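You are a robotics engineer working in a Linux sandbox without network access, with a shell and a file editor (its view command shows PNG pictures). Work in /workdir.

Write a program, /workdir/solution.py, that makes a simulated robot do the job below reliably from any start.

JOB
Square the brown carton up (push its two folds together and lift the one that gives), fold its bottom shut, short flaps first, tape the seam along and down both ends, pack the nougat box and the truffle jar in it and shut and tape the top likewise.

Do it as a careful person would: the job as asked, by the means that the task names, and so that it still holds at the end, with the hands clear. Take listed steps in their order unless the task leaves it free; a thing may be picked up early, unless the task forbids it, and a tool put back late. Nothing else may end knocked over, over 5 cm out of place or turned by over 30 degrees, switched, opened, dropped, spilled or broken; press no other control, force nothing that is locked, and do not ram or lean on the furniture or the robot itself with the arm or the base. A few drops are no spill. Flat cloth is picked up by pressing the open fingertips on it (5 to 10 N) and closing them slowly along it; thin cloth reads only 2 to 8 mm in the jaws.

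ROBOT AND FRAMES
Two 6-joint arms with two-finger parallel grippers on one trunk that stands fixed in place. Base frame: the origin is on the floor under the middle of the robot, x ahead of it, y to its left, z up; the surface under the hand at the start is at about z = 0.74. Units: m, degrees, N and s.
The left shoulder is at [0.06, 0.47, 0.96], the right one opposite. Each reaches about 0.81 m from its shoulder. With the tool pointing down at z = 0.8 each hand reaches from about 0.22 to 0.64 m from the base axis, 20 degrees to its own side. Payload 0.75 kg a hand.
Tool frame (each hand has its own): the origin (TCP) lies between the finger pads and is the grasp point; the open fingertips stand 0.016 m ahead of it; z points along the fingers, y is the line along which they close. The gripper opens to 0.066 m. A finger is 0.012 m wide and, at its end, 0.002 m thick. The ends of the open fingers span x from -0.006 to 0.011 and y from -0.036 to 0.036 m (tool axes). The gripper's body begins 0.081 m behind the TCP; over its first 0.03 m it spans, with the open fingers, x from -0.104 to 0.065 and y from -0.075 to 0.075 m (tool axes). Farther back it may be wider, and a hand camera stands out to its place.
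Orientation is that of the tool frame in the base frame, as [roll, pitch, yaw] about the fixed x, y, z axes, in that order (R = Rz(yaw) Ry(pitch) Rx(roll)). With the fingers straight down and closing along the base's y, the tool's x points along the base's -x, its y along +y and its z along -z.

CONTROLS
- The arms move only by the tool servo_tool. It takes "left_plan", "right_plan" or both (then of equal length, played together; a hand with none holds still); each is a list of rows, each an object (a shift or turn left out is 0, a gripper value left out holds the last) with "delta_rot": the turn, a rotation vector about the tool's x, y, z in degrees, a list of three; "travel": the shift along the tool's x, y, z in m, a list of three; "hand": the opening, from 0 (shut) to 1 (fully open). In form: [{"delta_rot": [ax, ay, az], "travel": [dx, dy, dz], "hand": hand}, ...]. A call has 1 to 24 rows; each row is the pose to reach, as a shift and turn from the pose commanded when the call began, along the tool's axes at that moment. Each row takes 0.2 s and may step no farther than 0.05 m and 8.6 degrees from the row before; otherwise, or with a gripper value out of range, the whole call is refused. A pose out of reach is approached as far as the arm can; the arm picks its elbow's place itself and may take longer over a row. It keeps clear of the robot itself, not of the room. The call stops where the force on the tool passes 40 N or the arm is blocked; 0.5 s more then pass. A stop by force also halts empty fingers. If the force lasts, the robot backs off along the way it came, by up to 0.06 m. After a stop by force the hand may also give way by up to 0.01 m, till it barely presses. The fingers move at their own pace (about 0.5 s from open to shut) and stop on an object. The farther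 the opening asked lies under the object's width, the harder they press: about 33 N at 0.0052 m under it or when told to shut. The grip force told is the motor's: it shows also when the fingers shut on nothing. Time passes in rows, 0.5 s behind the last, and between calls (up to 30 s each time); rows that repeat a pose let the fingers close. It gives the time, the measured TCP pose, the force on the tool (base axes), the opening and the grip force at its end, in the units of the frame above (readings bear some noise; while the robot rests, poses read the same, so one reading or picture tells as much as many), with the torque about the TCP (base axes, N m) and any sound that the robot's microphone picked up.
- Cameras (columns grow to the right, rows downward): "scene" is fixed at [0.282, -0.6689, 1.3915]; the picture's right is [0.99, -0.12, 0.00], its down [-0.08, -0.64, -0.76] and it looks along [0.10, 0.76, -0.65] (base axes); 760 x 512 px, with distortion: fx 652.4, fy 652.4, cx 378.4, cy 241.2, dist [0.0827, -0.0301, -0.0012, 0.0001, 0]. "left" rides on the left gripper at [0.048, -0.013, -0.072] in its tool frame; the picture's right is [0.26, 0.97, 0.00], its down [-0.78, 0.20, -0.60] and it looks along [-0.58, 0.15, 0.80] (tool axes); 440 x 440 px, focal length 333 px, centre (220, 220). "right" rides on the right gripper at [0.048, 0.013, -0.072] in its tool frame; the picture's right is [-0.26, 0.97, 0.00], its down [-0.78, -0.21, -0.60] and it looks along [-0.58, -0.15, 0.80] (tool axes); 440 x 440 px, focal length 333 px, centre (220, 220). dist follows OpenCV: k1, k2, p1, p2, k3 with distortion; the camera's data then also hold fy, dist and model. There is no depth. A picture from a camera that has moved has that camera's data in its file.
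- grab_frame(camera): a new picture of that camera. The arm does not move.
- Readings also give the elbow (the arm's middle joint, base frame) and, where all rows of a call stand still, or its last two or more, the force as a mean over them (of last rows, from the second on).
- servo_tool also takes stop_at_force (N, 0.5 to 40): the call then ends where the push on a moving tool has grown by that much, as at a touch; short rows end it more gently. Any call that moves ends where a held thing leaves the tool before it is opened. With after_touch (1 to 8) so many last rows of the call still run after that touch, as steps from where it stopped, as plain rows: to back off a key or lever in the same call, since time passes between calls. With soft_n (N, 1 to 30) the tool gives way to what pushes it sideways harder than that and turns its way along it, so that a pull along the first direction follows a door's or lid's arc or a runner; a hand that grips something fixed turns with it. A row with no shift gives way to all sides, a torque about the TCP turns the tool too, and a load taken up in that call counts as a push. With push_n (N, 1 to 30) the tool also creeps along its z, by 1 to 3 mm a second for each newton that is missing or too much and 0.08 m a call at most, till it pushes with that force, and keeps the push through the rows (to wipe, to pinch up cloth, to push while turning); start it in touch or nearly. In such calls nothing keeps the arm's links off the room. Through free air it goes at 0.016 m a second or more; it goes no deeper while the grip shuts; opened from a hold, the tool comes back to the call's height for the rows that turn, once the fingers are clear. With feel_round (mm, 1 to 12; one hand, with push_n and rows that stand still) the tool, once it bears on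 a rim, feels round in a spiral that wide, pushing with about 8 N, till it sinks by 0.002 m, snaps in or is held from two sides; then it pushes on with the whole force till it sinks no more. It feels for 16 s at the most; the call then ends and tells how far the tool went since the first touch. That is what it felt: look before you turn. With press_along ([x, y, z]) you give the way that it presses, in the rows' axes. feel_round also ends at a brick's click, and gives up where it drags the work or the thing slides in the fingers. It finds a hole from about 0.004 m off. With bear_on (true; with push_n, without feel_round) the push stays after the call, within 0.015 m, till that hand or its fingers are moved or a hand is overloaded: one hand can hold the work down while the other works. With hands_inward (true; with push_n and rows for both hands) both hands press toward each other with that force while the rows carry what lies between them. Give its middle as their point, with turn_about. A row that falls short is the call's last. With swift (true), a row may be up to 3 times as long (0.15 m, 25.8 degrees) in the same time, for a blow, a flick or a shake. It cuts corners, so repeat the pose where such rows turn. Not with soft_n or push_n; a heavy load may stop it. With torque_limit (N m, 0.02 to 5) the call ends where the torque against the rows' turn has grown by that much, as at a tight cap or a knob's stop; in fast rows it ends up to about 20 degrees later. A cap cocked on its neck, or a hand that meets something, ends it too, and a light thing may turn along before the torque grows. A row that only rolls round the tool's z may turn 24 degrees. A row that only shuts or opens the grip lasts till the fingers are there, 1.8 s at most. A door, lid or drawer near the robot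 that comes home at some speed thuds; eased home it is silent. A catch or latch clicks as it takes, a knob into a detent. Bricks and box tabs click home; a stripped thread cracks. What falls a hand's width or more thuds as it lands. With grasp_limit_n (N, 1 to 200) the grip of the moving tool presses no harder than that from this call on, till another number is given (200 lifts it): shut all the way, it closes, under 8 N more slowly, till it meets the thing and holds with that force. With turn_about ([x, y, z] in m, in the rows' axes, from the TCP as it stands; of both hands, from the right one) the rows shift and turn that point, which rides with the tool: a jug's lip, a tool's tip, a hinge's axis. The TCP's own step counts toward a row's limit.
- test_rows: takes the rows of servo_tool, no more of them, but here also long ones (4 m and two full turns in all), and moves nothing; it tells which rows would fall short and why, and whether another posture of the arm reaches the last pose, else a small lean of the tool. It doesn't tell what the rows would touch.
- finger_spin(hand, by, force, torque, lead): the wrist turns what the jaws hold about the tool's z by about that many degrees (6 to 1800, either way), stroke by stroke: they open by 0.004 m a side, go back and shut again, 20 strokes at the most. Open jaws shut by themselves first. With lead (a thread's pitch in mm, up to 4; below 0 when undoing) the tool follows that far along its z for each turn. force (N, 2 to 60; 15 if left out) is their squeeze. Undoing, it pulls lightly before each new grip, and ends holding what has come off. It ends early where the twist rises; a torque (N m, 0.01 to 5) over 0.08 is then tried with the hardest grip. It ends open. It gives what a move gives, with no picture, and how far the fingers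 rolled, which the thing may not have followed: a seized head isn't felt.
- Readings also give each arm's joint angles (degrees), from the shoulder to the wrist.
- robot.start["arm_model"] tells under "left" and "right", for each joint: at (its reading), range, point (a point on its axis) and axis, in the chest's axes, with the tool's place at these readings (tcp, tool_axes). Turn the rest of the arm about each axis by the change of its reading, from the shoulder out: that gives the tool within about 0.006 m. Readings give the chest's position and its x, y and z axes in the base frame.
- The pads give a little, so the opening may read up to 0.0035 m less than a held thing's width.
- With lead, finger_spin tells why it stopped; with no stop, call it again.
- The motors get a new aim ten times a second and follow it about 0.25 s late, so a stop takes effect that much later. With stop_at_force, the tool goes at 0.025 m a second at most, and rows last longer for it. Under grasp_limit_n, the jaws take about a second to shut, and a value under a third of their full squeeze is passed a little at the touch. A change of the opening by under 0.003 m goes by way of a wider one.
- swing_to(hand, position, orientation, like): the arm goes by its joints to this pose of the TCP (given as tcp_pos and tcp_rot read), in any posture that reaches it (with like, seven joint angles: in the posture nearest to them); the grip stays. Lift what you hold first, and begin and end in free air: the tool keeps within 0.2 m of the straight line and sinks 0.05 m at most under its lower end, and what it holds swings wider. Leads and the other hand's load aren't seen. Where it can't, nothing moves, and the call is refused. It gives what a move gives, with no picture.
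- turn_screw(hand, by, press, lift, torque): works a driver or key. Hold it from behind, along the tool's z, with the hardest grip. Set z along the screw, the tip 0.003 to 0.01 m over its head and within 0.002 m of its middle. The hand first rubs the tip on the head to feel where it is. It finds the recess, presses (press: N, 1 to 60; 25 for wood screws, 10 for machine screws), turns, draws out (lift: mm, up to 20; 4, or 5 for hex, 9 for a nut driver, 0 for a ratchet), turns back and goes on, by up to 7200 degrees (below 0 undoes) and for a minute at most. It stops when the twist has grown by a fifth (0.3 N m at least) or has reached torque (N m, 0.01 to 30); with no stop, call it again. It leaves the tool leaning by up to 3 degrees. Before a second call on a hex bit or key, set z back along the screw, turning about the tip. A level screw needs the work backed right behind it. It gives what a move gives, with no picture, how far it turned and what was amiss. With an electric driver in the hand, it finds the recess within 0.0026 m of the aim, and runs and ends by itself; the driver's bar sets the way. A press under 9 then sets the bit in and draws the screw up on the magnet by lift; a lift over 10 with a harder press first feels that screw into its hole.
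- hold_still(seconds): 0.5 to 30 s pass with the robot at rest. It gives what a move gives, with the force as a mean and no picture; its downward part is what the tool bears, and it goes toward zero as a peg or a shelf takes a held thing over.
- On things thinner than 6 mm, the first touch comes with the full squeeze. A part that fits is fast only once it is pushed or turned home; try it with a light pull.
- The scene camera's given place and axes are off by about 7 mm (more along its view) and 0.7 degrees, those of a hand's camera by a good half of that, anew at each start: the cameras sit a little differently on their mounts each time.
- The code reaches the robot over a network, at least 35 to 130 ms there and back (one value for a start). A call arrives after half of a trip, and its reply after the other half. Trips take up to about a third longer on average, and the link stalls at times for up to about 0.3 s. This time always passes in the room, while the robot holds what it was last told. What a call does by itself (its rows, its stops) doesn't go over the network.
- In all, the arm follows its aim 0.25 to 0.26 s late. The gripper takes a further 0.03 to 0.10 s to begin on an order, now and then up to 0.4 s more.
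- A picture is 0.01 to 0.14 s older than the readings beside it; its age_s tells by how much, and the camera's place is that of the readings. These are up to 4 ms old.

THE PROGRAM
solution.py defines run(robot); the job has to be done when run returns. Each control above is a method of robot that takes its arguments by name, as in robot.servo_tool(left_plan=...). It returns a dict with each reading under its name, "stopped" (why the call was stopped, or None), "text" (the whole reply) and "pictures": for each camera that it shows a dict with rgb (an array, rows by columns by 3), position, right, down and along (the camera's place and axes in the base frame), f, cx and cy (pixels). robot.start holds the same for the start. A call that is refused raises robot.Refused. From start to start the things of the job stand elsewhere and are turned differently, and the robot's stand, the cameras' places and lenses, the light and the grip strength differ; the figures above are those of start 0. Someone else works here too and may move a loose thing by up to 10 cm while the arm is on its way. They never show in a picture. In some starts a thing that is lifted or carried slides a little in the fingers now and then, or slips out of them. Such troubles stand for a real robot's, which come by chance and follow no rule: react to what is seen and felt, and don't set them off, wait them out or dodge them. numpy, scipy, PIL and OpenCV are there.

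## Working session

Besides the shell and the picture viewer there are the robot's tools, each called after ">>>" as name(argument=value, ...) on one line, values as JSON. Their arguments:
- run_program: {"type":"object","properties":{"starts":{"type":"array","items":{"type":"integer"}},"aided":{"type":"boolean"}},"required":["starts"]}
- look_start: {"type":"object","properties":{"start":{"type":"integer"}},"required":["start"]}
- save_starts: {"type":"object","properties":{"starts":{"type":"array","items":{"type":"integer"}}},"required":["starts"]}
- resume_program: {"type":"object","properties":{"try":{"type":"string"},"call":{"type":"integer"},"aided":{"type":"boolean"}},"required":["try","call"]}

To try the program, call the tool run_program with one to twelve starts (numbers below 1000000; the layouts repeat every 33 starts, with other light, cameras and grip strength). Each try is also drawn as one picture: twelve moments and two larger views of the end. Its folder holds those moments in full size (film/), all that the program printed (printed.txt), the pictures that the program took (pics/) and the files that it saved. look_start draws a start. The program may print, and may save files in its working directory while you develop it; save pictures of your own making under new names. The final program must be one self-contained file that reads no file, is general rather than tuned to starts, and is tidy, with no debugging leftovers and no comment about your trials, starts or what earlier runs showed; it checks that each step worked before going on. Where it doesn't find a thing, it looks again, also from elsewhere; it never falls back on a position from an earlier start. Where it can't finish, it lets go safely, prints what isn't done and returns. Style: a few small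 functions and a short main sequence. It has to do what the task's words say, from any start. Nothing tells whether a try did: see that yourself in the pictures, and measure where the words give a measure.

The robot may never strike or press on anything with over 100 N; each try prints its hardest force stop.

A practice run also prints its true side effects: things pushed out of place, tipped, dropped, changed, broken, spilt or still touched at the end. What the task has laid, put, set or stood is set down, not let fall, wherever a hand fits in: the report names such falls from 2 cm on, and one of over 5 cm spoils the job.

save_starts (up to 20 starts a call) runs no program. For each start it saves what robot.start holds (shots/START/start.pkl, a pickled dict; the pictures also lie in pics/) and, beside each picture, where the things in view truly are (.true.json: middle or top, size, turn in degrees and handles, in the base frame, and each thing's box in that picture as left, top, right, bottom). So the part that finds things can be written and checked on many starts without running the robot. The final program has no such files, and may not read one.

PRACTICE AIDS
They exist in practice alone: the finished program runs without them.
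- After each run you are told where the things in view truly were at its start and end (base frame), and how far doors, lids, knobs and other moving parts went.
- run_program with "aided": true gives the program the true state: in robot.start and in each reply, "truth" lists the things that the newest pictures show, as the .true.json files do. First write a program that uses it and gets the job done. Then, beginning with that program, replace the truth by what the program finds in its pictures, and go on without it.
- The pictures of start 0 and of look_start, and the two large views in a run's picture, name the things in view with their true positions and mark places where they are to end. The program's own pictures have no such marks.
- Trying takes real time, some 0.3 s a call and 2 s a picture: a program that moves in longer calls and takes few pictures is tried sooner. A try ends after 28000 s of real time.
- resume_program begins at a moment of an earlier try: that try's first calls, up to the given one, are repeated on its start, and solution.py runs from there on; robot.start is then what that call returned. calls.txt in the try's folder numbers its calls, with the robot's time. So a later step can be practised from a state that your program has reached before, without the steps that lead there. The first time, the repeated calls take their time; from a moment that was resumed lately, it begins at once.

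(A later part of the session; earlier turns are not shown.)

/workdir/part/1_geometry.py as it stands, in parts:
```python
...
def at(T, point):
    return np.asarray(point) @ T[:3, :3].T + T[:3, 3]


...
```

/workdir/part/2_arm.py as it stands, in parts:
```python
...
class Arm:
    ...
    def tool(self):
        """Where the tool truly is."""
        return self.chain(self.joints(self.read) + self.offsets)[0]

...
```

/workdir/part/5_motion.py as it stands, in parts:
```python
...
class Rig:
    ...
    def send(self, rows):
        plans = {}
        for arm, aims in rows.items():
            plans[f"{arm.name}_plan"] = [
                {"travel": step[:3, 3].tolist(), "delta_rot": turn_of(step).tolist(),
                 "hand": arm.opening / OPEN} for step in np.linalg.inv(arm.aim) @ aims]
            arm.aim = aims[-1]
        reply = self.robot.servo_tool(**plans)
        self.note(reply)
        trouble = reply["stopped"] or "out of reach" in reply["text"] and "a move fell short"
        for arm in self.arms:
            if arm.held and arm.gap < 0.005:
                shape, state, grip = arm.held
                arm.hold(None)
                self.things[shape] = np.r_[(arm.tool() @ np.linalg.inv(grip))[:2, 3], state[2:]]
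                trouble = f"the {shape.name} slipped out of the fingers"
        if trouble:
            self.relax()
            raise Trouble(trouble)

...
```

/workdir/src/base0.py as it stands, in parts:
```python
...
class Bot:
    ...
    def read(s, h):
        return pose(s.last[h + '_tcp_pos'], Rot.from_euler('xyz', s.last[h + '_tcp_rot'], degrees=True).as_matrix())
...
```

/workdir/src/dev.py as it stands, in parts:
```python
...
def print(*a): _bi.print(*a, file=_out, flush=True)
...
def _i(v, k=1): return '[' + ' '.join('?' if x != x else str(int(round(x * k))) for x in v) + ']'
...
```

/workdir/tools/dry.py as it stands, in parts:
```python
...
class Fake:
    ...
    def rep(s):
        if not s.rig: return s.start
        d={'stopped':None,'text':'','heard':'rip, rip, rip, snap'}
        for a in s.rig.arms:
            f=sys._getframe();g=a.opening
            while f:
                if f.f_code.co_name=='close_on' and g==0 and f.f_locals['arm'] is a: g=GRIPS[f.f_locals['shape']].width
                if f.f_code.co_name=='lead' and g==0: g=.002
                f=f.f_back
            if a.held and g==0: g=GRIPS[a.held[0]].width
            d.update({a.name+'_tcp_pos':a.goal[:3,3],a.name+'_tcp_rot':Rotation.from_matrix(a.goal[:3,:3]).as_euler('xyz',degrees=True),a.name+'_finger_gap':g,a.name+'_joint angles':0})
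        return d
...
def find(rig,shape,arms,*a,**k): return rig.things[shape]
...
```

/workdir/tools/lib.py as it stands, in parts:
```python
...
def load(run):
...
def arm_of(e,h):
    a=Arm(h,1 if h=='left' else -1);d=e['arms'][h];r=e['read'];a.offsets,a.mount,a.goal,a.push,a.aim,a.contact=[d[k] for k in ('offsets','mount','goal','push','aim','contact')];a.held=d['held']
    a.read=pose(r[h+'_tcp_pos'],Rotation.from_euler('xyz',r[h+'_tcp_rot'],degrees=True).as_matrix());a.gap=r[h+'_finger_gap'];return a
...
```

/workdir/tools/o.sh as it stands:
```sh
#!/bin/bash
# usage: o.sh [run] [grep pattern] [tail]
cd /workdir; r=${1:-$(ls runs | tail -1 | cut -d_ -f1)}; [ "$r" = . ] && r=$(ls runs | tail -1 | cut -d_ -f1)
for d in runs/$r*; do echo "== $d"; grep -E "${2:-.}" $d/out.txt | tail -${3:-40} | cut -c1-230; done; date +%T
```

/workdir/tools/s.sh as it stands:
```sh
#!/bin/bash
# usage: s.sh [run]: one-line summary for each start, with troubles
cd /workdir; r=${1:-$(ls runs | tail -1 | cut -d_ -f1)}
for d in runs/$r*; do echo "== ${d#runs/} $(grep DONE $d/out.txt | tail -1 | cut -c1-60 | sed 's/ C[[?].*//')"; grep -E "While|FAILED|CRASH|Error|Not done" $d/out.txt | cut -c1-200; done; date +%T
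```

```bash
cd /workdir && cat part/7_items.py part/8_carton.py; cat src/dev.py
```

```text
# ---------------------------------------------------------------- taking and setting down

# Where a thing is gripped, its width there, its weight, and balls that fill it.
Grip = namedtuple("Grip", "point width weight balls")
GRIPS = {NOUGAT: Grip(0.027 * Z, 0.05, 1.5, [[x, 0, 0.02, 0.028] for x in (0, -0.045, 0.045)]),
         JAR: Grip(0.056 * Z, 0.05, 1.5, [[0, 0, 0.03, 0.035]]),
         GUN: Grip(np.array([-0.19, 0.034, 0.029]), 0.022, 3,
                   [[-0.11, 0.055, 0.029, 0.06], [-0.01, 0.01, 0.029, 0.03]])}


def arm_for(rig, shape):
    return rig.left if rig.things[shape][1] > 0 else rig.right


def close_on(rig, arm, shape, grip):
    """Grip a thing; the grip is the tool's pose in the thing's frame on the table."""
    rig.grip([arm], OPEN)
    rig.travel(arm, on_table(rig.things[shape], 0.06) @ grip)
    recheck(rig, shape, [arm])
    rig.move({arm: [on_table(rig.things[shape], height) @ grip for height in (0.04, 0)]}, 0.06)
    rig.grip([arm], 0)
    if abs(arm.gap - GRIPS[shape].width) > 0.006:
        raise Trouble(f"the fingers missed the {shape.name}")


def lift(rig, arm, shape, grip, height):
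    balls = np.array(GRIPS[shape].balls)
    balls[:, :3] = at(np.linalg.inv(grip), balls[:, :3])
    arm.hold((shape, rig.things.pop(shape), grip), GRIPS[shape].weight, balls)
    rig.move({arm: [moved(arm.goal, height * Z)]}, 0.08)


def set_down(rig, arm, place, T, height=0.1):
    """Lower what the hand holds onto its place, where the tool has the pose T, and let go."""
    shape = arm.held[0]
    rig.travel(arm, moved(T, height * Z))
    rig.move({arm: [moved(T, 0.01 * Z)]})
    arm.weight = 0
    rig.move({arm: [(T, -Z)]}, 0.03)
    let_go(rig, arm, shape, place, height)


def let_go(rig, arm, shape, place, height):
    arm.hold(None)
    rig.things[shape] = place
    rig.grip([arm], min(OPEN, GRIPS[shape].width + 0.011))
    rig.move({arm: [moved(arm.goal, height * Z)]})


def free_place(rig, arm, shape, turns):
    """The nearest place on bare table where a thing is out of the way of the work."""
    now = rig.things[shape]
    others, flat = rig.parts(but=shape), flat_parts(rig.things[FLAT])
    work = [block(on_table([*rig.site, 0]), 0, [0.2, 0.36, 0.1])]

    def merit(state):
        points = np.vstack([at(part.frame, [X + Y, X - Y, Y - X, -X - Y]) for part in shape.parts(state)])
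        points[:, 2] = TABLE
        around = np.vstack([points + 0.02 * d for d in (X, -X, Y, -Y)])
        bare = is_table(rig, around) | (distances(around, rig.parts()) < 0.05)
        reach = np.linalg.norm((at(on_table(state), GRIPS[shape].point) - arm.shoulder)[:2])
        return min(distances(points, work).min() - 0.02, distances(points, flat).min() - 0.1,
                   distances(points, others).min() - 0.08, 0.13 - abs(reach - 0.38),
                   bare.mean() - 1) - 0.02 * np.linalg.norm(state[:2] - now[:2])

    grid = product(np.arange(0.24, 0.7, 0.03), arm.side * np.arange(0.33, 0.75, 0.03), turns)
    return max([np.r_[spot, now[3:]] for spot in grid] + [now] * (shape != GUN), key=merit)


def put_aside(rig, shape):
    arm = arm_for(rig, shape)
    state = watch(rig, shape, [arm])
    place = free_place(rig, arm, shape, [0])
    if place is not state:
        turns = range(0, 360, max(shape.period, 45))
        grips = [pose(GRIPS[shape].point, rot(Z, turn) @ lean(X, 0)) for turn in turns]
        _, _, first, last = rig.choose(
            (arm, [on_table(state) @ a, on_table(place) @ b], a, b) for a, b in product(grips, grips))
        close_on(rig, arm, shape, first)
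        lift(rig, arm, shape, first, 0.1)
        set_down(rig, arm, place, on_table(place) @ last)
        find(rig, shape, [arm])


def slide_gun(rig, place):
    arm, grip = rig.right, pose(GRIPS[GUN].point, lean(-X, 10))
    watch(rig, GUN, [arm])
    close_on(rig, arm, GUN, grip)
    rig.move({arm: [(arm.goal, Z), (on_table(place) @ grip, Z), on_table(place) @ grip]}, 0.05)
    let_go(rig, arm, GUN, place, 0.1)
    if any(apart(on_table(watch(rig, GUN, [arm])), on_table(place)) > [0.03, 8]):
        raise Trouble("the tape gun did not come to its place")


def pack(rig, shape):
    """Set a thing into the half of the carton that is farther from its hand."""
    arm = arm_for(rig, shape)
    carton = watch(rig, CARTON, rig.arms)
    state = watch(rig, shape, [arm])
    aside, turn, roll = (0.027, 180, 8) if shape == NOUGAT else (0.033, 90, 0)
    T = on_table(carton)
    place = np.r_[at(T, -arm.side * aside * Y)[:2], carton[2] + arm.side * turn, 0.006]
    grips = [pose(GRIPS[shape].point, rot(Z, turn) @ lean(X, 12))
             for turn in range(0, 360, max(shape.period, 45))]
    grip = rig.choose((arm, [on_table(state) @ grip], grip) for grip in grips)[2]
    close_on(rig, arm, shape, grip)
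    lift(rig, arm, shape, grip, 0.12)
    rig.travel(rig.other(arm), rig.other(arm).home)
    grip = pose(GRIPS[shape].point, rot(X, arm.side * roll) @ lean(X, 12))
    set_down(rig, arm, place, on_table(place, 0.007 + 0.025 * sin(roll)) @ grip, 0.17)
    recheck(rig, shape, [arm], 0.02)


def tidy_up(rig):
    slide_gun(rig, rig.gun_home)
    for arm in rig.arms:
        rig.travel(arm, arm.home)


def ready_gun(rig):
    slide_gun(rig, free_place(rig, rig.right, GUN, [-20]))


# ---------------------------------------------------------------- squaring the carton up

def at_edge(arm, state, across, tilt, forward=0):
    """The shut fingertips against a fold of the flat carton or, across, against its flaps.

    Gives the tool's pose and the direction away from the carton.
    """
    out = on_table(state)[:3, int(across)]
    out = out * arm.side * np.sign(out[1])
    along = arm.side * np.cross(Z, out)
    edge = on_table(state)[:3, 3] + (0.1225 if across else 0.171) * out
    R = rot(Y, forward) @ rot(along, arm.side * tilt) @ lean(along, 0)
    return placing(FINGERTIP, edge, R), out


def flank(rig, edges):
    """Set the fingertips down beside two edges; gives how high each hand feels the table to be."""
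    beside = {arm: moved(T, 0.015 * out) for arm, (T, out) in edges.items()}
    for arm, T in beside.items():
        rig.travel(arm, moved(T, 0.06 * Z))
    recheck(rig, FLAT, rig.arms, 0.007)
    rig.grip(rig.arms, 0)
    rig.move({arm: [moved(T, 0.008 * Z), (T, -5 * Z)] for arm, T in beside.items()}, 0.04)
    return {arm: at(arm.tool(), FINGERTIP)[2] - TABLE for arm in rig.arms}


def line_up(rig):
    """Slide the flat carton between both hands to the work place, its giving fold to the right."""
    for _ in range(6):
        state = watch(rig, FLAT, rig.arms)
        miss = np.r_[rig.site - state[:2], np.clip(wrap(-90 - state[2]), -50, 50), 0, 0, 0]
        if np.linalg.norm(miss[:2]) < 0.025 and abs(miss[2]) < 5:
            return
        across = abs(sin(state[2] + miss[2] / 2)) < 0.7
        edges = {}
        for arm in rig.arms:
            options = [[at_edge(arm, stage, across, *angles) for stage in np.linspace(state, state + miss, 9)]
                       for angles in product((10, 20, 30, 0), (0, -12, 20, 35))]
            edges[arm] = rig.choose((arm, [T for T, _ in way], way) for way in options)[2]
        felt = flank(rig, {arm: way[0] for arm, way in edges.items()})
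        rig.move({arm: [(moved(T, (felt[arm] + 0.002) * Z), -4 * out) for T, out in [(arm.goal, 0 * Z)] + way]
                  for arm, way in edges.items()}, 0.05)
        rig.things[FLAT] = state + miss
        rig.move({arm: [arm.goal] + [moved(arm.goal, 0.015 * way[-1][1] + rise * Z) for rise in (0.002, 0.08)]
                  for arm, way in edges.items()})
    raise Trouble("the flat carton does not come to the work place")


def fold_ways(rig, felt, wall, floor, force):
    """Waypoints at the two folds, with the right wall and the lower one raised by these angles."""
    tilt = np.interp(wall + floor, [18, 70, 100, 130], [30, 48, 48, 65])
    (left, out), (right, _) = [at_edge(arm, rig.things[FLAT], False, tilt) for arm in rig.arms]
    slide = -0.3 * WIDTH * max(0, cos(18) - cos(wall)) * out
    left = moved(left, slide + LENGTH * ((cos(floor) - 1) * out + sin(floor) * Z))
    right = moved(right, slide + WIDTH * ((1 - cos(wall)) * out + sin(wall) * Z))
    push = force * unit(right[:3, 3] - left[:3, 3])
    return {rig.left: (moved(left, (felt[rig.left] + 0.0007) * Z), push),
            rig.right: (moved(right, (felt[rig.right] + 0.005) * Z), -push)}


def square(rig):
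    """Push the folds together, lift the one that gives, and bend past square so that it stays."""
    line_up(rig)
    edges = {arm: at_edge(arm, rig.things[FLAT], False, 30) for arm in rig.arms}
    ways, out = partial(fold_ways, rig, flank(rig, edges)), edges[rig.left][1]
    rig.move({arm: [moved(T, 0.01 * arm.side * out)] for arm, (T, _) in ways(0, 0, 0).items()})
    rig.sweep(ways, (0, 0, 0), (0, 0, 12), (20, 0, 10), (40, 0, 4), (100, 0, 3), speed=0.04)
    rig.sweep(ways, (100, 0, 3), (93, 10, 2), (90, 48, 2))
    rig.wait(8)
    rig.sweep(ways, (90, 48, 2), (90, 30, 1), (92, 0, 0))
    rig.move({arm: [moved(arm.goal, 0.04 * arm.side * out + 0.004 * Z)] for arm in rig.arms}, 0.03)
    rig.move({arm: [moved(arm.goal, 0.04 * arm.side * out + 0.08 * Z)] for arm in rig.arms})
    flat = rig.things.pop(FLAT)
    rig.things[CARTON] = np.r_[flat[:2] + 0.02 * out[:2], flat[2], 90, 82, np.zeros(5)]
    watch(rig, CARTON, rig.arms)


def lead(rig, heading_to):
    """Pinch a long flap and by it stand the carton upright on the work place."""
    state = watch(rig, CARTON, rig.arms)
    goal = np.r_[rig.site, state[2] + wrap(heading_to - state[2], 180), 0, state[CORNER:]]
    shares = np.linspace(0, 1, 13)
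    stages = [moved(carton_pose(state + s * (goal - state)), 0.008 * sin(180 * s) * Z) for s in shares]

    def path(wall, end, tilt, roll, bend):
        crease = wall.middle + wall.height * Z
        pinch = pose(0.057 * Z + 0.02 * end, lean(end, tilt) @ rot(Z, roll))
        held = [T @ pose(crease, rot(wall.along, bend * (1 - s) ** 2)) @ pinch
                for s, T in zip(shares, stages)]
        first = pose(at(stages[0], crease + pinch[:3, 3]), held[0][:3, :3])
        return [moved(first, 0.04 * stages[0][:3, 2]), first, *held, moved(held[-1], 0.05 * Z)]

    arm, way = rig.choose(product(rig.arms, [path(*option) for option in product(
        walls(state[CORNER])[::2], (X, -X), (0, 20, 35), (0, 180), (0, state[ROLL] / 4))]))
    rig.travel(arm, way[0])
    glance(rig, [arm])
    rig.grip([arm], 0.04)
    rig.move({arm: way[1:3]}, 0.06)
    rig.grip([arm], 0)
    rig.move({arm: way[3:-1]}, 0.08)
    rig.grip([arm], 0.04)
    rig.things[CARTON] = goal
    rig.move({arm: way[-1:]})


def stand_up(rig):
    lead(rig, -90)
    watch(rig, CARTON, rig.arms)


def turn_for_taping(rig):
    lead(rig, -28)


def turn_over(rig):
    """Hold the carton between both hands by its long walls and turn it upside down."""
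    state = watch(rig, CARTON, rig.arms)

    def ways(share, rise, off, force):
        place = state[:2] + share * (rig.site - state[:2])
        turn = np.interp(share, [0, 0.3, 0.7, 1], [state[2], -15, -15, -22])
        T = moved(carton_pose(np.r_[place, turn, state[ROLL:]], -180 * share), rise * Z)
        result = {}
        for arm in rig.arms:
            out = arm.side * Y
            R = rot(out, -20) @ axes(-out, Z) @ rot(Y, -25 * T[2, 2])
            result[arm] = (T @ placing(FINGERTIP, (WIDTH / 2 + BOARD + off) * out, R),
                           T[:3, :3] @ out * -force)
        return result

    for arm, (T, _) in ways(0, 0.06, 0.04, 0).items():
        rig.travel(arm, T)
    glance(rig, rig.arms)
    rig.grip(rig.arms, 0.046)
    rig.sweep(ways, (0, 0.06, 0.04, 0), (0, 0, 0.02, 0), (0, 0, 0, 0), (0, 0, 0, 6), (0, 0.015, 0, 6))
    rig.sweep(ways, *[(share, 0.015, 0, 6) for share in np.linspace(0, 1, 4)], speed=0.1)
    rig.sweep(ways, (1, 0.015, 0, 6), (1, 0, 0, 6), (1, 0, 0, 0), (1, 0, 0.03, 0), (1, 0.06, 0.05, 0))
    rig.things[CARTON] = np.r_[rig.site, -22, 0, 90, 90, np.zeros(4)]
    watch(rig, CARTON, rig.arms)


# ---------------------------------------------------------------- flaps

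# A flap's place in the carton's state, the middle of its crease and its wall's outward normal.
Hinge = namedtuple("Hinge", "index middle out")


def hinges(rig, state, first):
    """For each hand one of the long flaps (first is 0) or of the short ones (first is 1)."""
    T = carton_pose(state)
    pair = [Hinge(UPPER + i, at(T, middle @ out * out + height * Z), T[:3, :3] @ out)
            for i, (middle, _, out, _, height) in enumerate(walls(state[CORNER]))][first::2]
    return dict(zip(rig.arms, sorted(pair, key=lambda hinge: -hinge.out[1])))


def flap_ways(flaps, turns, angle, radius, force, off=BOARD):
    """Waypoints with the fingertips on the flaps, so far from the crease and off the middle plane."""
    ways = {}
    for arm, hinge in flaps.items():
        normal = cos(angle) * hinge.out + sin(angle) * Z
        spot = hinge.middle + radius * (cos(angle) * Z - sin(angle) * hinge.out) + off * normal
        edge = -0.006 * np.clip(3 * np.sign(off) * normal @ turns[arm][:, 0], -1, 1)
        ways[arm] = placing(FINGERTIP + edge * X, spot, turns[arm]), -force * normal
    return ways


def come_to(rig, ways):
    """Bring the hands down onto these waypoints from above."""
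    for arm, (T, _) in ways.items():
        rig.travel(arm, moved(T, 0.03 * Z - 0.03 * T[:3, 2]))
    glance(rig, list(ways))
    rig.move({arm: [way] for arm, way in ways.items()})


def check_flaps(rig, flaps, least, most):
    rig.move({arm: [moved(arm.goal, 0.04 * Z - 0.04 * arm.goal[:3, 2])] for arm in rig.arms})
    state = watch(rig, CARTON, rig.arms)
    if not all(least < state[hinge.index] < most for hinge in flaps.values()):
        raise Trouble("a flap does not stay where it was folded")


def fold_short_flaps(rig):
    """Fold them in and well past shut, so that they spring back to about level."""
    state = watch(rig, CARTON, rig.arms)
    flaps = hinges(rig, state, 1)
    turns = {arm: lean(hinge.out, 32) for arm, hinge in flaps.items()}
    far = flaps[rig.right].out
    if far[0] > 0.5:  # too far to lean outward: reach in from the side with shut fingers
        turns[rig.right] = lean(np.cross(far, Z), 30) @ rot(X, -10)
        rig.grip([rig.right], 0)
    ways = partial(flap_ways, flaps, turns)
    come_to(rig, ways(0, 0.055, 0, 0.025))
    rig.sweep(ways, (0, 0.055, 0, 0.025), (0, 0.052, 0, BOARD))
    rig.sweep(ways, (0, 0.052, 0), (20, 0.052, 2), (50, 0.052, 3), (85, 0.052, 3), (115, 0.052, 3),
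              (40, 0.052, 0), (50, 0.028, 0), (100, 0.028, 4), (138, 0.028, 7))
    rig.wait(6)
    rig.sweep(ways, (138, 0.028, 7), (100, 0.028, 2), (70, 0.028, 0))
    state[UPPER + 1::2] = 83
    check_flaps(rig, flaps, 55, 120)


def fold_long_flaps(rig):
    """Fold them shut and crease them; they spring back about half way."""
    state = watch(rig, CARTON, rig.arms)
    flaps = hinges(rig, state, 0)
    ways = partial(flap_ways, flaps, {arm: lean(hinge.out, 60) for arm, hinge in flaps.items()})
    start = state[UPPER::2].min() - 20
    under = ways(start, 0.055, 0)
    come_to(rig, {arm: (moved(T, 0.035 * flaps[arm].out), push) for arm, (T, push) in under.items()})
    rig.move({arm: [way] for arm, way in under.items()})
    angles = [start] + [angle for angle in range(0, 91, 15) if angle > start]
    rig.sweep(ways, *[(angle, 0.055, np.clip(angle / 10, 0, 4)) for angle in angles])
    rig.wait(4)
    rig.sweep(ways, (90, 0.055, 4), (70, 0.055, 0), (30, 0.055, 0))
    state[UPPER::2] = 48
    check_flaps(rig, flaps, 33, 100)


def spread_flaps(rig):
    """Bend the long flaps outward to let the hands in."""
    state = watch(rig, CARTON, rig.arms)
    flaps = hinges(rig, state, 0)
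    turns = {arm: lean(hinge.out, 35) @ rot(Z, 180 * (arm is rig.left)) for arm, hinge in flaps.items()}
    ways = partial(flap_ways, flaps, turns)
    come_to(rig, ways(0, 0.095, 0, -0.028))
    rig.sweep(ways, (0, 0.095, 0, -0.028), (0, 0.058, 0, -0.028), (-30, 0.055, -2, -BOARD),
              (-110, 0.055, -4, -BOARD))
    rig.wait(4)
    rig.sweep(ways, (-110, 0.055, -4, -BOARD), (-90, 0.055, 0, -BOARD), (-30, 0.055, 0, -BOARD))
    state[UPPER::2] = -62
    check_flaps(rig, flaps, -100, -45)


# ================================================================ DEV WRAPPER
import pickle as _pk, sys as _sys, glob as _glob, builtins as _bi, traceback as _tb, time as _time
np.set_printoptions(precision=3, suppress=True, linewidth=220)
_out = open('out.txt', 'w'); TRIES = DEV.get('tries', 2)
def print(*a): _bi.print(*a, file=_out, flush=True)
def _things(rep):
    t = rep.get('truth') or []
    return {x['name']: x for x in (t['things'] if isinstance(t, dict) else t)}
def true_carton(T):
    a = next((t['now'] if 'back' not in n else 180 - t['now'] for n, t in T.items() if 'wall' in n), None)
    if a is None: return None
    P = []; Q = []
    for w, W in zip(['front', 'right', 'back', 'left'], walls(a)):
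        for name, key, p in ((f'brown carton {w} wall' if w != 'front' else 'brown carton', 'centre', W.middle), (f'brown carton {w} bottom flap', 'pivot', W.middle + W.height * Z), (f'brown carton {w} top flap', 'pivot', W.middle - W.height * Z)):
            if name in T: P.append(p); Q.append(T[name][key])
    if len(P) < 4: return None
    P = np.array(P); Q = np.array(Q); R = Rotation.align_vectors(Q - Q.mean(0), P - P.mean(0))[0].as_matrix()
    fl = [T.get(f'brown carton {w} {e} flap', {}).get('now', np.nan) for e in ('bottom', 'top') for w in ['front', 'right', 'back', 'left']]
    return pose(Q.mean(0) - R @ P.mean(0), R), a, np.array(fl)
def _i(v, k=1): return '[' + ' '.join('?' if x != x else str(int(round(x * k))) for x in v) + ']'
def carton_text(T):
    c = true_carton(T)
    if not c: return 'C?'
    return f'C{_i(c[0][:3, 3], 1000)} h{heading(c[0][:3, 0]):.0f} up{np.degrees(np.arccos(np.clip(c[0][2, 2], -1, 1))):.0f} a{c[1]:.0f} B{_i(c[2][:4])} T{_i(c[2][4:])}'
class Spy:
    def __init__(s, robot): s.r = robot; s.start = robot.start; s.Refused = robot.Refused; s.n = 0; s.log = []; s.rig = None; s.truth = _things(robot.start); s.t = 0
    def __getattr__(s, name):
        def call(**kw):
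            rep = getattr(s.r, name)(**kw); s.n += 1; s.truth = _things(rep); s.t = rep.get('t', s.t)
            f = _sys._getframe(1); st = []
            while f and f.f_code.co_name not in ('attempt', 'run'): st.append(f'{f.f_code.co_name}:{f.f_lineno}'); f = f.f_back
            e = dict(n=s.n, kind=name, stack=st[::-1], truth=s.truth, cam=kw.get('camera'), rep={k: v for k, v in rep.items() if k not in ('pictures', 'truth')})
            if s.rig: e['arms'] = {a.name: dict(goal=a.goal, push=a.push, aim=a.aim, offsets=a.offsets, mount=a.mount, contact=a.contact, table=a.table_colour, held=a.held and (a.held[0].name,) + tuple(a.held[1:])) for a in s.rig.arms}; e['things'] = {k.name: v.copy() for k, v in s.rig.things.items()}
            s.log.append(e)
            if name == 'servo_tool' and (rep['stopped'] or (any(x.split(':')[0] in DEV.get('snap', ()) for x in st) and not any(x.split(':')[0] in ('travel', 'watch', 'find') for x in st))): s.grab_frame(camera='scene')
            return rep
        return call
_SH = {s.name: s for s in (FLAT, CARTON, NOUGAT, JAR, GUN)}
def _plain(v):
    if isinstance(v, Shape): return ('__shape', v.name)
    if isinstance(v, Part): return ('__part', tuple(v))
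    if isinstance(v, View): return ('__view', {k: x for k, x in v.__dict__.items() if k not in ('arm', 'rgb')})
    if isinstance(v, dict): return {_plain(k): _plain(x) for k, x in v.items()}
    if isinstance(v, tuple) and hasattr(v, '_fields'): return ('__nt', (type(v).__name__, [_plain(x) for x in v]))
    if isinstance(v, (list, tuple)): return type(v)(_plain(x) for x in v)
    return v
def _rich(v):
    if isinstance(v, tuple) and len(v) == 2 and isinstance(v[0], str):
        if v[0] == '__shape': return _SH[v[1]]
        if v[0] == '__part': return Part(*v[1])
        if v[0] == '__nt': return globals()[v[1][0]](*_rich(v[1][1]))
        if v[0] == '__view': o = View.__new__(View); o.__dict__.update(v[1]); return o
    if isinstance(v, dict): return {_rich(k): _rich(x) for k, x in v.items()}
    if isinstance(v, (list, tuple)): return type(v)(_rich(x) for x in v)
    return v
_locate = locate
def locate(views, shape, guess, *a):
    t0 = _time.process_time(); state, score = _locate(views, shape, guess, *a); T = _spy.truth; tr = ''
    _spy.log[-1].setdefault('fits', []).append((shape.name, np.array(guess), state, score, len(views)))
    if _sys._getframe(1).f_code.co_name == 'calibrate' and score > .9: return state, score
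    if 'carton' in shape.name: tr = carton_text(T)
    for n, t in T.items():
        if shape.name in n and 'carton' not in n: tr = f"err {_i((at(on_table(state), [-.1425, .0515, 0] if 'gun' in n else [0, 0, 0]) - t['centre'])[:2], 1000)} yaw {t['yaw']} tilt {t['tilt']} z {t['centre'][2]}"
    print(f'#{_spy.n} {shape.name} {_i(state[:2], 1000)} {_i(state[2:])} s={score:.2f} ({_time.process_time() - t0:.0f}s) | {tr}')
    return state, score
def run(robot):
    global _spy
    spy = _spy = Spy(robot); first = 0
    if robot.start.get('t', 1) > 0:
        key = (robot.start['t'], robot.start['left_tcp_pos'], robot.start['right_tcp_pos'])
        cs = [(np.abs(np.hstack(_pk.load(open(f, 'rb'))) - np.hstack(key)).sum(), f) for f in sorted(_glob.glob('/workdir/runs/*/key*.pkl'))]
        d, f = min(cs); print('resume', f, d); c = _rich(_pk.load(open(f.replace('key', 'ckpt'), 'rb')))
        relax = Rig.relax; Rig.relax = lambda s: None; rig = Rig(spy); Rig.relax = relax
        rig.__dict__.update(c['rig']); spy.n = c['n']; first = DEV.get('first', c['i'])
        for a, d in zip(rig.arms, c['arms']): a.__dict__.update(d)
    else: rig = Rig(spy)
    spy.rig = rig
    try:
        for i, (name, *step) in list(enumerate(STEPS))[first:DEV.get('last', 99) + 1]:
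            if not attempt(rig, name, *step): print('FAILED', name); break
            rig.wait(); r = spy.log[-1]['rep']
            _pk.dump((r['t'], r['left_tcp_pos'], r['right_tcp_pos']), open(f'key{i + 1}.pkl', 'wb'))
            _pk.dump(_plain(dict(i=i + 1, n=spy.n, rig={k: v for k, v in rig.__dict__.items() if k not in ('robot', 'arms', 'left', 'right')}, arms=[a.__dict__ for a in rig.arms])), open(f'ckpt{i + 1}.pkl', 'wb'))
            print(f'DONE {i} {name} call={spy.n} t={spy.t:.0f} {carton_text(spy.truth)}')
            if i == 0: print('site', rig.site, 'back', rig.furniture[-1].frame[0, 3] - .205, [a.offsets.round(1) for a in rig.arms])
    except Exception: print('CRASH', _tb.format_exc()[-900:])
    finally:
        spy.grab_frame(camera='scene'); print('END', spy.n, carton_text(spy.truth)); _pk.dump(spy.log, open('log.pkl', 'wb'))
```

```bash
cd /workdir && ls runs | tail -8; tools/s.sh 058; cat tools/tr.py; tools/o.sh 058 glance
```

```text
056_start26
057_start26
058_start0
058_start19
058_start2
058_start24
058_start3
058_start5
== 058_start0 DONE 9 folding the long bottom flaps call=348 t=727
While moving the truffle jar aside: the truffle jar is no longer where it was.
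While taping the bottom: the tape gun is no longer where it was.
While taping the bottom: a move fell short.
While taping the bottom: stopped in row 5 (right hand): the force on the tool passed its limit at 40 N (the readings are from after the stop); the commanded pose is now the measured one.
FAILED taping the bottom
== 058_start19 DONE 12 spreading the long flaps call=471 t=1015
While packing the nougat box: the nougat box is no longer where it was.
While packing the nougat box: the nougat box is not to be seen as it should be.
While packing the nougat box: stopped in row 6 (right hand): the force on the tool passed its limit at 40 N (the readings are from after the stop); the commanded pose is now the measured one.
FAILED packing the nougat box
== 058_start2 DONE 9 folding the long bottom flaps call=351 t=712
While taping the bottom: a move fell short.
While taping the bottom: a move fell short.
While taping the bottom: a move fell short.
FAILED taping the bottom
== 058_start24 DONE 12 spreading the long flaps call=485 t=1102
While packing the nougat box: the nougat box is not to be seen as it should be.
While packing the nougat box: stopped in row 6 (right hand): the force on the tool passed its limit at 40 N (the readings are from after the stop); the commanded pose is now the measured one.
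While packing the nougat box: the nougat box is not to be seen as it should be.
FAILED packing the nougat box
== 058_start3 DONE 9 folding the long bottom flaps call=333 t=698
While taping the bottom: the tape does not go down an end.
While taping the bottom: the tape does not go down an end.
While taping the bottom: the tape does not go down an end.
FAILED taping the bottom
== 058_start5 DONE 9 folding the long bottom flaps call=336 t=684
While taping the bottom: a move fell short.
While taping the bottom: a move fell short.
While taping the bottom: a move fell short.
FAILED taping the bottom
16:31:34
# usage: tr.py run from to   : trace of servo calls
exec(open('/workdir/tools/lib.py').read())
L=load(sys.argv[1]);a,b=int(sys.argv[2]),int(sys.argv[3]);hs=[h for h in('left','right') if len(sys.argv)<5 or h[0] in sys.argv[4]]
for e in L:
    if a<=e['n']<=b and e['kind']=='servo_tool' and (e['rep']['stopped'] or not any(s.startswith(('travel','watch')) for s in e['stack'])):
        st=[s for s in e['stack'] if not s.startswith(('move','send','sweep'))];o=''
        for h in hs:
            A=arm_of(e,h);p=at(A.tool(),A.contact);o+=f" {h[0]}{_i(p,1000)}d{_i(p-at(A.goal,A.contact),1000)}"
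        print(f"#{e['n']} {st[-1].split(':')[0][:9]}{o} {carton_text(e['truth'])} {e['rep'].get('heard','')} {e['rep']['stopped'] or ''}")
== runs/058_start0
glance [0. 1.] 1.7 0.91 0.92
glance [0. 0.] -0.3 0.96 0.96
glance [1. 1.] -0.2 0.93 0.93
glance [0. 1.] -0.4 0.97 0.97
glance [-1.  0.] 0.7 0.82 0.82
== runs/058_start19
glance [-0.  0.] -0.6 0.89 0.89
glance [0. 0.] 0.2 0.97 0.97
glance [0. 3.] -0.7 0.93 0.93
glance [0. 0.] 0.5 0.97 0.97
glance [-0. -1.] 0.2 0.82 0.83
glance [1. 0.] 0.6 0.99 0.99
glance [-1. -1.] -0.2 0.99 0.99
== runs/058_start2
glance [0. 0.] 0.0 0.96 0.97
glance [ 1. -1.] -0.0 0.95 0.95
glance [-0.  2.] -0.2 0.92 0.93
glance [-0. -1.] -0.0 0.95 0.95
glance [ 3. -1.] -0.2 0.81 0.81
glance [1. 1.] -0.5 0.75 0.75
glance [ 1. -0.] 0.1 0.75 0.75
== runs/058_start24
glance [ 0. -1.] 0.7 0.93 0.93
glance [0. 0.] 0.3 0.97 0.97
glance [0. 4.] -1.1 0.95 0.95
glance [0. 0.] 0.7 0.97 0.97
glance [-3. -0.] 0.5 0.81 0.82
glance [0. 1.] -0.2 0.97 0.97
glance [-1. -0.] -0.4 0.98 0.98
== runs/058_start3
glance [-0. -1.] 0.7 0.94 0.94
glance [ 1. -1.] -1.1 0.96 0.96
glance [0. 0.] 0.4 0.9 0.9
glance [ 1. -0.] 0.3 0.97 0.97
glance [-1.  2.] -0.1 0.82 0.82
glance [4. 0.] -0.7 0.79 0.81
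glance [4. 1.] -0.6 0.79 0.8
== runs/058_start5
glance [-1. -6.] 2.4 0.92 0.92
glance [ 0. -0.] -0.6 0.95 0.95
glance [2. 1.] -1.1 0.89 0.9
glance [1. 1.] 0.4 0.96 0.96
glance [-3.  1.] 0.3 0.85 0.85
glance [-2.  1.] -0.3 0.81 0.81
16:31:34
```

```bash
cd /workdir && cat > /tmp/short.py <<'E'
exec(open('/workdir/tools/lib.py').read())
for r in sys.argv[1:]:
    L=load(r)
    for e in L:
        t=e['rep'].get('text','')
        if 'out of reach' in t:
            i=t.find('out of reach')
            print(r,e['n'],[s.split(':')[0] for s in e['stack']][-5:],repr(t[max(0,i-200):i+250]))
            for h in ('left','right'):
                print('   ',h,e['rep'][h+'_joint angles'],e['rep'][h+'_tcp_pos'],e['rep'][h+'_tcp_rot'],e['rep'][h+'_elbow'])
            break
E
cp /tmp/short.py tools/short.py; python3 tools/short.py 058_start0 058_start2 058_start5; cat tools/dry.py | head -80
```

```text
058_start0 417 ['tape', 'draw_tape', 'roll', 'move', 'send'] "right_wrist_torque: [0.03, -0.21, -0.04]\nright_finger_gap: 0.0217\nright_gripper_force: 32.8\nright_joint angles: [55.1, 0.6, 0.0, 105.6, 6.8, 3.1, -30.7]\nright_elbow: [0.096, -0.419, 1.259]\nright hand out of reach, approached as far as the arm can: row 2 (row 2: the arm can't take that pose from this posture; short by 0.008 m and 2.0 degrees)\nright joints allow a turn about the tool's z of: [210.0, -170.0]\nchest position: [-0.0001, 0.0, 0.9601]\nch"
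    left [36.3, 36.4, 0.0, 74.3, 52.9, 70.9, -101.0] [0.396, 0.0367, 0.9305] [-179.6, 49.5, 62.1] [0.2421, 0.3361, 1.166]
    right [55.1, 0.6, 0.0, 105.6, 6.8, 3.1, -30.7] [0.367, -0.0266, 1.1096] [-130.9, 59.8, -71.2] [0.096, -0.419, 1.259]
058_start2 395 ['tape', 'draw_tape', 'roll', 'move', 'send'] "ht_wrist_torque: [0.65, 0.83, -0.15]\nright_finger_gap: 0.0217\nright_gripper_force: 32.8\nright_joint angles: [55.1, -1.6, 0.0, 109.6, 158.7, 8.6, -164.6]\nright_elbow: [0.089, -0.428, 1.262]\nright hand out of reach, approached as far as the arm can: row 3 (row 3: joint 6 at its end (1 is at the shoulder); short by 0.005 m and 3.0 degrees)\nright joints allow a turn about the tool's z of: [350.0, 0.0]\nchest position: [-0.0004, -0.0001, 0.9601]\nchest "
    left [38.2, 35.6, 0.0, 76.1, 50.4, 69.1, -101.7] [0.383, 0.033, 0.9214] [178.9, 46.8, 59.1] [0.2349, 0.3319, 1.169]
    right [55.1, -1.6, 0.0, 109.6, 158.7, 8.6, -164.6] [0.3559, -0.0267, 1.1345] [-153.0, 78.8, -94.2] [0.089, -0.428, 1.262]
058_start5 380 ['tape', 'draw_tape', 'roll', 'move', 'send'] "ight_wrist_torque: [0.03, 0.3, 0.16]\nright_finger_gap: 0.0218\nright_gripper_force: 32.7\nright_joint angles: [56.8, 0.1, 0.0, 106.4, 62.2, 1.6, -79.6]\nright_elbow: [0.0928, -0.4201, 1.2601]\nright hand out of reach, approached as far as the arm can: row 2 (row 2: the arm can't take that pose from this posture; short by 0.005 m and 2.0 degrees)\nright joints allow a turn about the tool's z of: [330.0, -190.0]\nchest position: [-0.0003, 0.0001, 0.9601]"
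    left [34.0, 36.0, 0.0, 74.4, 59.6, 70.7, -102.5] [0.4117, 0.0361, 0.9506] [179.4, 55.8, 65.2] [0.246, 0.344, 1.168]
    right [56.8, 0.1, 0.0, 106.4, 62.2, 1.6, -79.6] [0.3506, -0.0169, 1.1153] [-136.8, 66.0, -75.9] [0.0928, -0.4201, 1.2601]
# kinematic dry run: dry.py start...
exec(open('/workdir/tools/lib.py').read())
import json,traceback
class Fake:
    class Refused(Exception): pass
    def __init__(s,st): s.start=st;s.rig=None;s.worst={};s.t=0
    def rep(s):
        if not s.rig: return s.start
        d={'stopped':None,'text':'','heard':'rip, rip, rip, snap'}
        for a in s.rig.arms:
            f=sys._getframe();g=a.opening
            while f:
                if f.f_code.co_name=='close_on' and g==0 and f.f_locals['arm'] is a: g=GRIPS[f.f_locals['shape']].width
                if f.f_code.co_name=='lead' and g==0: g=.002
                f=f.f_back
            if a.held and g==0: g=GRIPS[a.held[0]].width
            d.update({a.name+'_tcp_pos':a.goal[:3,3],a.name+'_tcp_rot':Rotation.from_matrix(a.goal[:3,:3]).as_euler('xyz',degrees=True),a.name+'_finger_gap':g,a.name+'_joint angles':0})
        return d
    def swing_to(s,**k): return s.rep()
    def hold_still(s,seconds): s.t+=seconds;return s.rep()
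    def servo_tool(s,**k):
        for n,rows in k.items():
            P=[np.eye(4)]+[pose(r['travel'],rot(r['delta_rot'])) for r in rows];m=np.max([apart(a,b)/[.05,8.6] for a,b in zip(P,P[1:])])
            if m>.97: print('  ROW',where(),n,round(m,2))
        s.t+=len(rows)*.2+.6;return s.rep()
def where():
    f=sys._getframe(2);st=[]
    while f and f.f_code.co_name not in('attempt','<module>'): st.append(f.f_code.co_name);f=f.f_back
    return '>'.join(x for x in st[::-1] if x not in('move','mv','sweep','send','tv'))
_mv=Rig.move;_tv=Rig.travel
def mv(s,paths,*a,**k):
    for arm,p in paths.items():
        P=[arm.goal]+[w[0] if isinstance(w,tuple) else w for w in p];e=arm.ease(P);key=(where(),arm.name[0])
        if e<LIM and 'travel' not in key[0]:
            q=np.array([arm.joints(T) for T in P]);j=np.minimum(q-USEFUL_RANGE[:,0],USEFUL_RANGE[:,1]-q).min(0).argmin()
            s.robot.worst[key]=min(s.robot.worst.get(key,(99,)),(round(e),f'q{j}'))
        B=np.vstack([arm.balls(T) for T in P]);d=(distances(B[:,:3],s.furniture[1:2])-B[:,3]).min()
        if d<.005: k2=(where(),arm.name[0]+' PLATE');s.robot.worst[k2]=min(s.robot.worst.get(k2,(99,)),(round(d*1000),'mm'))
    return _mv(s,paths,*a,**k)
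Rig.move=mv;Rig.look=lambda s,arms:[None]*len(arms);LIM=float(os.environ.get('LIM',5))
def find(rig,shape,arms,*a,**k): return rig.things[shape]
def glance(*a): pass
def shows_tape(v,p,a): return np.ones(len(p),bool)
def grip_seen(rig): return np.array([-.197,.034,0,0,50,0])
if os.path.exists('/workdir/tools/dry_extra.py'): exec(open('/workdir/tools/dry_extra.py').read())
EDGE=dict(enumerate([.18,.21,.24,.1,.17,.22,.27,.28,.26,.27,.32,.21,.27,.23,.26,.27,.27,.21,.22,.33,.22,.21,.23,.31,.23,.25,.26,.27,.22,.18,.25,.18,.21]))
for i in map(int,sys.argv[1:]):
    st=pickle.load(open(f'/workdir/shots/{i}/start.pkl','rb'));T={}
    for f in glob.glob(f'/workdir/shots/{i}/pics/*.true.json'): T.update(_things({'truth':json.load(open(f))}))
    r=Fake(st);rig=Rig(r);r.rig=rig;C=true_carton(T)[0];j=T['truffle jar'];n=T['nougat box'];g=T.get('red tape gun',dict(centre=[.5,j['centre'][1]-.17,0],yaw=5))
    rig.things={FLAT:np.r_[C[:2,3],heading(C[:3,0]),0,0,0],JAR:np.r_[j['centre'][:2],np.zeros(len(JAR.spread)-2)],NOUGAT:np.r_[n['centre'][:2],n['yaw'],np.zeros(len(NOUGAT.spread)-3)],GUN:np.r_[(g['centre']+rot(Z,g['yaw'])@[.1425,-.0515,0])[:2],g['yaw']]}
    is_table=lambda rig,p:(p[:,0]>EDGE[i])&((p[:,0]<max(EDGE[i]+.34,C[0,3]+.14))|(np.abs(p[:,1])>.25))&(np.abs(p[:,1])<.62)
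    rig.gun_home=rig.things[GUN];choose_site(rig)
    if 'SITE' in os.environ: rig.site=np.array(eval(os.environ['SITE']))
    for a in rig.arms: rig.travel(a,a.home)
    for name,step,*args in STEPS[1:]:
        try: step(rig,*args)
        except Trouble as e: print('  TROUBLE',name,e,[f'{f.name}:{f.lineno}' for f in traceback.extract_tb(e.__traceback__)][1:]);break
    print(i,rig.site,'t=%d'%r.t,'; '.join(f'{k[0]} {k[1]} {v[0]} {v[1]}' for k,v in r.worst.items()))
```

```bash
cd /workdir && cat tools/gun.py tools/gun2.py; cat > /tmp/g.py <<'E'
exec(open('/workdir/tools/lib.py').read())
for r in sys.argv[1:]:
    L=load(r)
    for e in L:
        if e['kind']=='grab_frame' and any(s.startswith('grip_seen') for s in e['stack']):
            g=e['truth'].get('red tape gun',{});A=arm_of(e,'right');T=A.tool()
            print(r,e['n'],e['stack'][1],'F',e['rep'].get('right_gripper_force'),'tilt',g.get('tilt'),'centre in tool',_i(at(np.linalg.inv(T),g['centre']),1000) if g else None, _i(e['arms']['right']['held'][1][:2],1000))
E
python3 /tmp/g.py 058_start0 058_start2 058_start5 058_start3 058_start19 058_start24
```

```text
# usage: gun.py RUN [from to]: roller position (believed / true) in the carton top's frame during draw_tape
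exec(open('/workdir/tools/lib.py').read())
L=load(sys.argv[1]);a,b=(int(sys.argv[2]),int(sys.argv[3])) if len(sys.argv)>2 else (0,9999);last=None
for e in L:
    if a<=e['n']<=b and e['kind']=='servo_tool' and any(s.startswith('draw_tape') for s in e['stack']) and any(s.startswith('sweep') for s in e['stack']) and not any(s.startswith('hold_') for s in e['stack']):
        A=arm_of(e,'right');T=A.tool();st=e['things']['carton'];top=carton_pose(st)@pose(.052*Z);o=f"#{e['n']} want{_i(at(np.linalg.inv(top)@A.goal,A.contact),1000)} F{_i(A.push@top[:3,:3])} read{_i(at(np.linalg.inv(top)@T,A.contact),1000)}"
        g=e['truth'].get('red tape gun');c=true_carton(e['truth'])
        if g and c:
            h=np.array(g['handles'][0]);R=Rotation.align_vectors([unit(g['centre']-h),-T[:3,1]],[unit([.0935,.0175,0]),Y],weights=[np.inf,1])[0].as_matrix()
            G=pose(h+R@[.236,-.034,0],R);hd=st[2]+wrap(heading(c[0][:3,0])-st[2],180);tt=pose(c[0][:3,3]+.052*Z,rot(Z,hd));G=np.linalg.inv(tt)@G
            o+=f" true{_i(G[:3,3],1000)} th{heading(G[::2,0]*[1,-1]):.0f} beta{heading((T[:3,:3].T@R[:,0])[::2]):.0f} C{_i(tt[:3,3]-top[:3,3],1000)} h{hd-st[2]:.0f} {_i(c[2][[0,2,4,6]])}"
        print(o,e['rep'].get('heard',''),e['rep']['stopped'] or '')
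exec(open('/workdir/tools/lib.py').read())
L=load(sys.argv[1])
for e in L:
    if str(e['n']) in sys.argv[2:]:
        A=arm_of(e,'right');T=A.tool();st=e['things']['carton'];top=carton_pose(st)@pose(.052*Z)
        _,P,H=A.chain(A.joints(T));J=np.cross(H,at(T,A.contact)-P)@top[:3,:3];C=J.T@np.diag(np.radians(GIVE))@J*1000
        g=e['truth'].get('red tape gun');c=true_carton(e['truth'])
        h=np.array(g['handles'][0]);R=Rotation.align_vectors([unit(g['centre']-h),-T[:3,1]],[unit([.0935,.0175,0]),Y],weights=[np.inf,1])[0].as_matrix()
        G=pose(h+R@[.236,-.034,0],R);G=np.linalg.inv(top)@G
        print(e['n'],'read',_i(at(np.linalg.inv(top)@T,A.contact),1000),'true',_i(G[:3,3],1000),f"th{heading(G[::2,0]*[1,-1]):.1f}",'handle',_i(at(np.linalg.inv(top),h),1000),'carton z',_i(c[0][:3,2]@top[:3,:3],57.3),'gap',A.gap,'C',C[[0,0,2,0],[0,2,2,1]].round(1),'dq',(A.joints(A.aim)-A.joints(A.read)).round(1), _i(at(arm_of(e,'left').tool(),FINGERTIP),1000))
058_start0 390 draw_tape:1257 F None tilt 0 centre in tool [40 -10 10] [569 -569]
058_start0 394 draw_tape:1267 F None tilt 105 centre in tool [47 -15 4] [569 -569]
058_start0 427 lay_gun_down:1219 F None tilt 90 centre in tool [52 -17 9] [569 -569]
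058_start2 370 draw_tape:1257 F None tilt 0 centre in tool [37 -13 10] [602 -572]
058_start2 373 draw_tape:1267 F None tilt 90 centre in tool [46 -11 10] [602 -572]
058_start2 406 lay_gun_down:1219 F None tilt 92 centre in tool [46 -10 13] [602 -572]
058_start2 433 draw_tape:1257 F None tilt 0 centre in tool [37 -13 11] [590 -571]
058_start2 436 draw_tape:1267 F None tilt 90 centre in tool [46 -11 11] [590 -571]
058_start2 470 lay_gun_down:1219 F None tilt 92 centre in tool [47 -12 13] [590 -571]
058_start2 497 draw_tape:1257 F None tilt 0 centre in tool [38 -13 11] [576 -570]
058_start2 500 draw_tape:1267 F None tilt 90 centre in tool [47 -11 11] [576 -570]
058_start5 355 draw_tape:1257 F None tilt 1 centre in tool [45 -11 12] [688 -535]
058_start5 358 draw_tape:1267 F None tilt 90 centre in tool [47 -20 8] [688 -535]
058_start5 398 lay_gun_down:1219 F None tilt 90 centre in tool [49 -21 10] [688 -535]
058_start5 425 draw_tape:1257 F None tilt 1 centre in tool [46 -11 11] [685 -539]
058_start5 428 draw_tape:1267 F None tilt 88 centre in tool [49 -20 7] [685 -539]
058_start3 352 draw_tape:1257 F None tilt 7 centre in tool [46 -19 18] [691 -538]
058_start3 356 draw_tape:1267 F None tilt 90 centre in tool [44 -16 19] [691 -538]
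058_start3 385 lay_gun_down:1219 F None tilt 90 centre in tool [47 -14 14] [691 -538]
058_start3 428 draw_tape:1257 F None tilt 5 centre in tool [47 -19 16] [687 -535]
058_start3 432 draw_tape:1267 F None tilt 91 centre in tool [45 -15 17] [687 -535]
058_start3 461 lay_gun_down:1219 F None tilt 90 centre in tool [47 -15 14] [687 -535]
058_start3 505 draw_tape:1257 F None tilt 6 centre in tool [48 -19 16] [676 -534]
058_start3 509 draw_tape:1267 F None tilt 96 centre in tool [45 -16 18] [676 -534]
058_start3 538 lay_gun_down:1219 F None tilt 90 centre in tool [48 -14 14] [676 -534]
058_start19 352 draw_tape:1257 F None tilt 19 centre in tool [43 -22 27] [691 -568]
058_start19 356 draw_tape:1267 F None tilt 93 centre in tool [41 -13 32] [691 -568]
058_start19 386 lay_gun_down:1219 F None tilt 92 centre in tool [44 -12 31] [691 -568]
058_start24 368 draw_tape:1257 F None tilt 38 centre in tool [41 -20 40] [671 -318]
058_start24 371 draw_tape:1267 F None tilt 92 centre in tool [33 -20 42] [671 -318]
058_start24 400 lay_gun_down:1219 F None tilt 89 centre in tool [37 -15 46] [671 -318]
```

```bash
cd /workdir; grep -n -B3 -A2 "no longer" runs/058_start0/out.txt | cut -c1-170; grep -n -B3 "does not go" runs/058_start3/out.txt | cut -c1-200 | head -8; cat tools/pic.py
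```

```text
9-DONE 1 moving the tape gun aside call=133 t=278 C?
10-#137 truffle jar [453 -285] [-10 0] s=0.94 (0s) | err [8 4] yaw -171.0 tilt 0 z 0.776
11-#142 truffle jar [408 -263] [-20 0] s=0.98 (0s) | err [8 4] yaw -169.0 tilt 0 z 0.776
12:While moving the truffle jar aside: the truffle jar is no longer where it was.
13-#155 truffle jar [407 -262] [-20 0] s=0.91 (0s) | err [7 5] yaw -169.0 tilt 0 z 0.776
14-#159 truffle jar [407 -263] [-20 0] s=0.97 (0s) | err [7 4] yaw -169.0 tilt 0 z 0.776
--
51-#354 carton [370 -17] [-28 0 88 0 51 93 52 93] s=0.98 (1s) | C[366 -20 861] h-29 up0 a88 B[51 88 52 88] T[2 0 1 0]
52-#358 tape gun [571 -566] [-19] s=0.87 (1s) | err [9 6] yaw -20.0 tilt 0 z 0.769
53-#362 tape gun [582 -348] [87] s=0.88 (1s) | err [80 -12] yaw -20.0 tilt 0 z 0.769
54:While taping the bottom: the tape gun is no longer where it was.
55-#377 carton [370 -17] [-28 0 88 0 52 94 53 93] s=0.98 (1s) | C[366 -20 861] h-29 up0 a88 B[51 88 52 88] T[2 0 1 0]
56-#377 carton [370 -17] [-28 0 88 0 52 95 53 93] s=0.98 (1s) | C[366 -20 861] h-29 up0 a88 B[51 88 52 88] T[2 0 1 0]
51-glance [-1.  2.] -0.1 0.82 0.82
52-#397 carton [367 -21] [-28 0 89 0 92 91 91 90] s=0.98 (0s) | C[364 -21 861] h-28 up0 a90 B[90 90 90 90] T[1 0 1 0]
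53-#397 carton [367 -21] [-28 0 89 0 97 92 95 90] s=0.98 (0s) | C[364 -21 861] h-28 up0 a90 B[90 90 90 90] T[1 0 1 0]
54:While taping the bottom: the tape does not go down an end.
--
59-glance [4. 0.] -0.7 0.79 0.81
60-#473 carton [367 -21] [-28 0 89 0 95 92 92 90] s=0.98 (1s) | C[365 -19 861] h-28 up0 a90 B[90 90 90 90] T[0 0 2 0]
61-#473 carton [367 -21] [-28 0 89 0 102 95 96 90] s=0.98 (1s) | C[365 -19 861] h-28 up0 a90 B[90 90 90 90] T[0 0 2 0]
# usage: pic.py cols scale [c=l,t,r,b] RUN:n,n,n ...   pictures by call number (nearest at or after n)
exec(open('/workdir/tools/lib.py').read())
A=sys.argv[3:];crop=None
if A[0].startswith('c='): crop=[int(x) for x in A.pop(0)[2:].split(',')]
ims=[]
for a in A:
    r,ns=a.split(':');L=load(r)
    for n in ns.split(','):
        e=next(e for e in L if e['n']>=int(n) and 'file' in e);im=cv2.imread(e['file'])
        if crop and e['cam']=='scene': im=im[crop[1]:crop[3],crop[0]:crop[2]].copy()
        cv2.putText(im,f"{r[-10:]} #{e['n']}",(3,12),0,0.4,(0,255,255),1);ims.append(im)
mont(ims,'/workdir/view/a.jpg',int(sys.argv[1]),float(sys.argv[2]))
```

```bash
cd /workdir && cat > /tmp/ls.py <<'E'
exec(open('/workdir/tools/lib.py').read())
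fn=sys.argv[1]
for r in sys.argv[2:]:
    print(r+':'+','.join(str(e['n']) for e in load(r) if e['kind']=='grab_frame' and len(e['stack'])>2 and [s for s in e['stack'] if not s.startswith(('look','<list'))][-1].startswith(fn)),end=' ')
E
cp /tmp/ls.py tools/calls.py; python3 tools/calls.py check_tape 058_start3 058_start19 058_start24
```

```text
058_start3:400,476,553 058_start19:401,406 058_start24:415,420 
```

```bash
cd /workdir && python3 tools/pic.py 3 1 058_start3:400,476 058_start19:401,406 058_start24:415 058_start0:362
```

```text
(no output)
```

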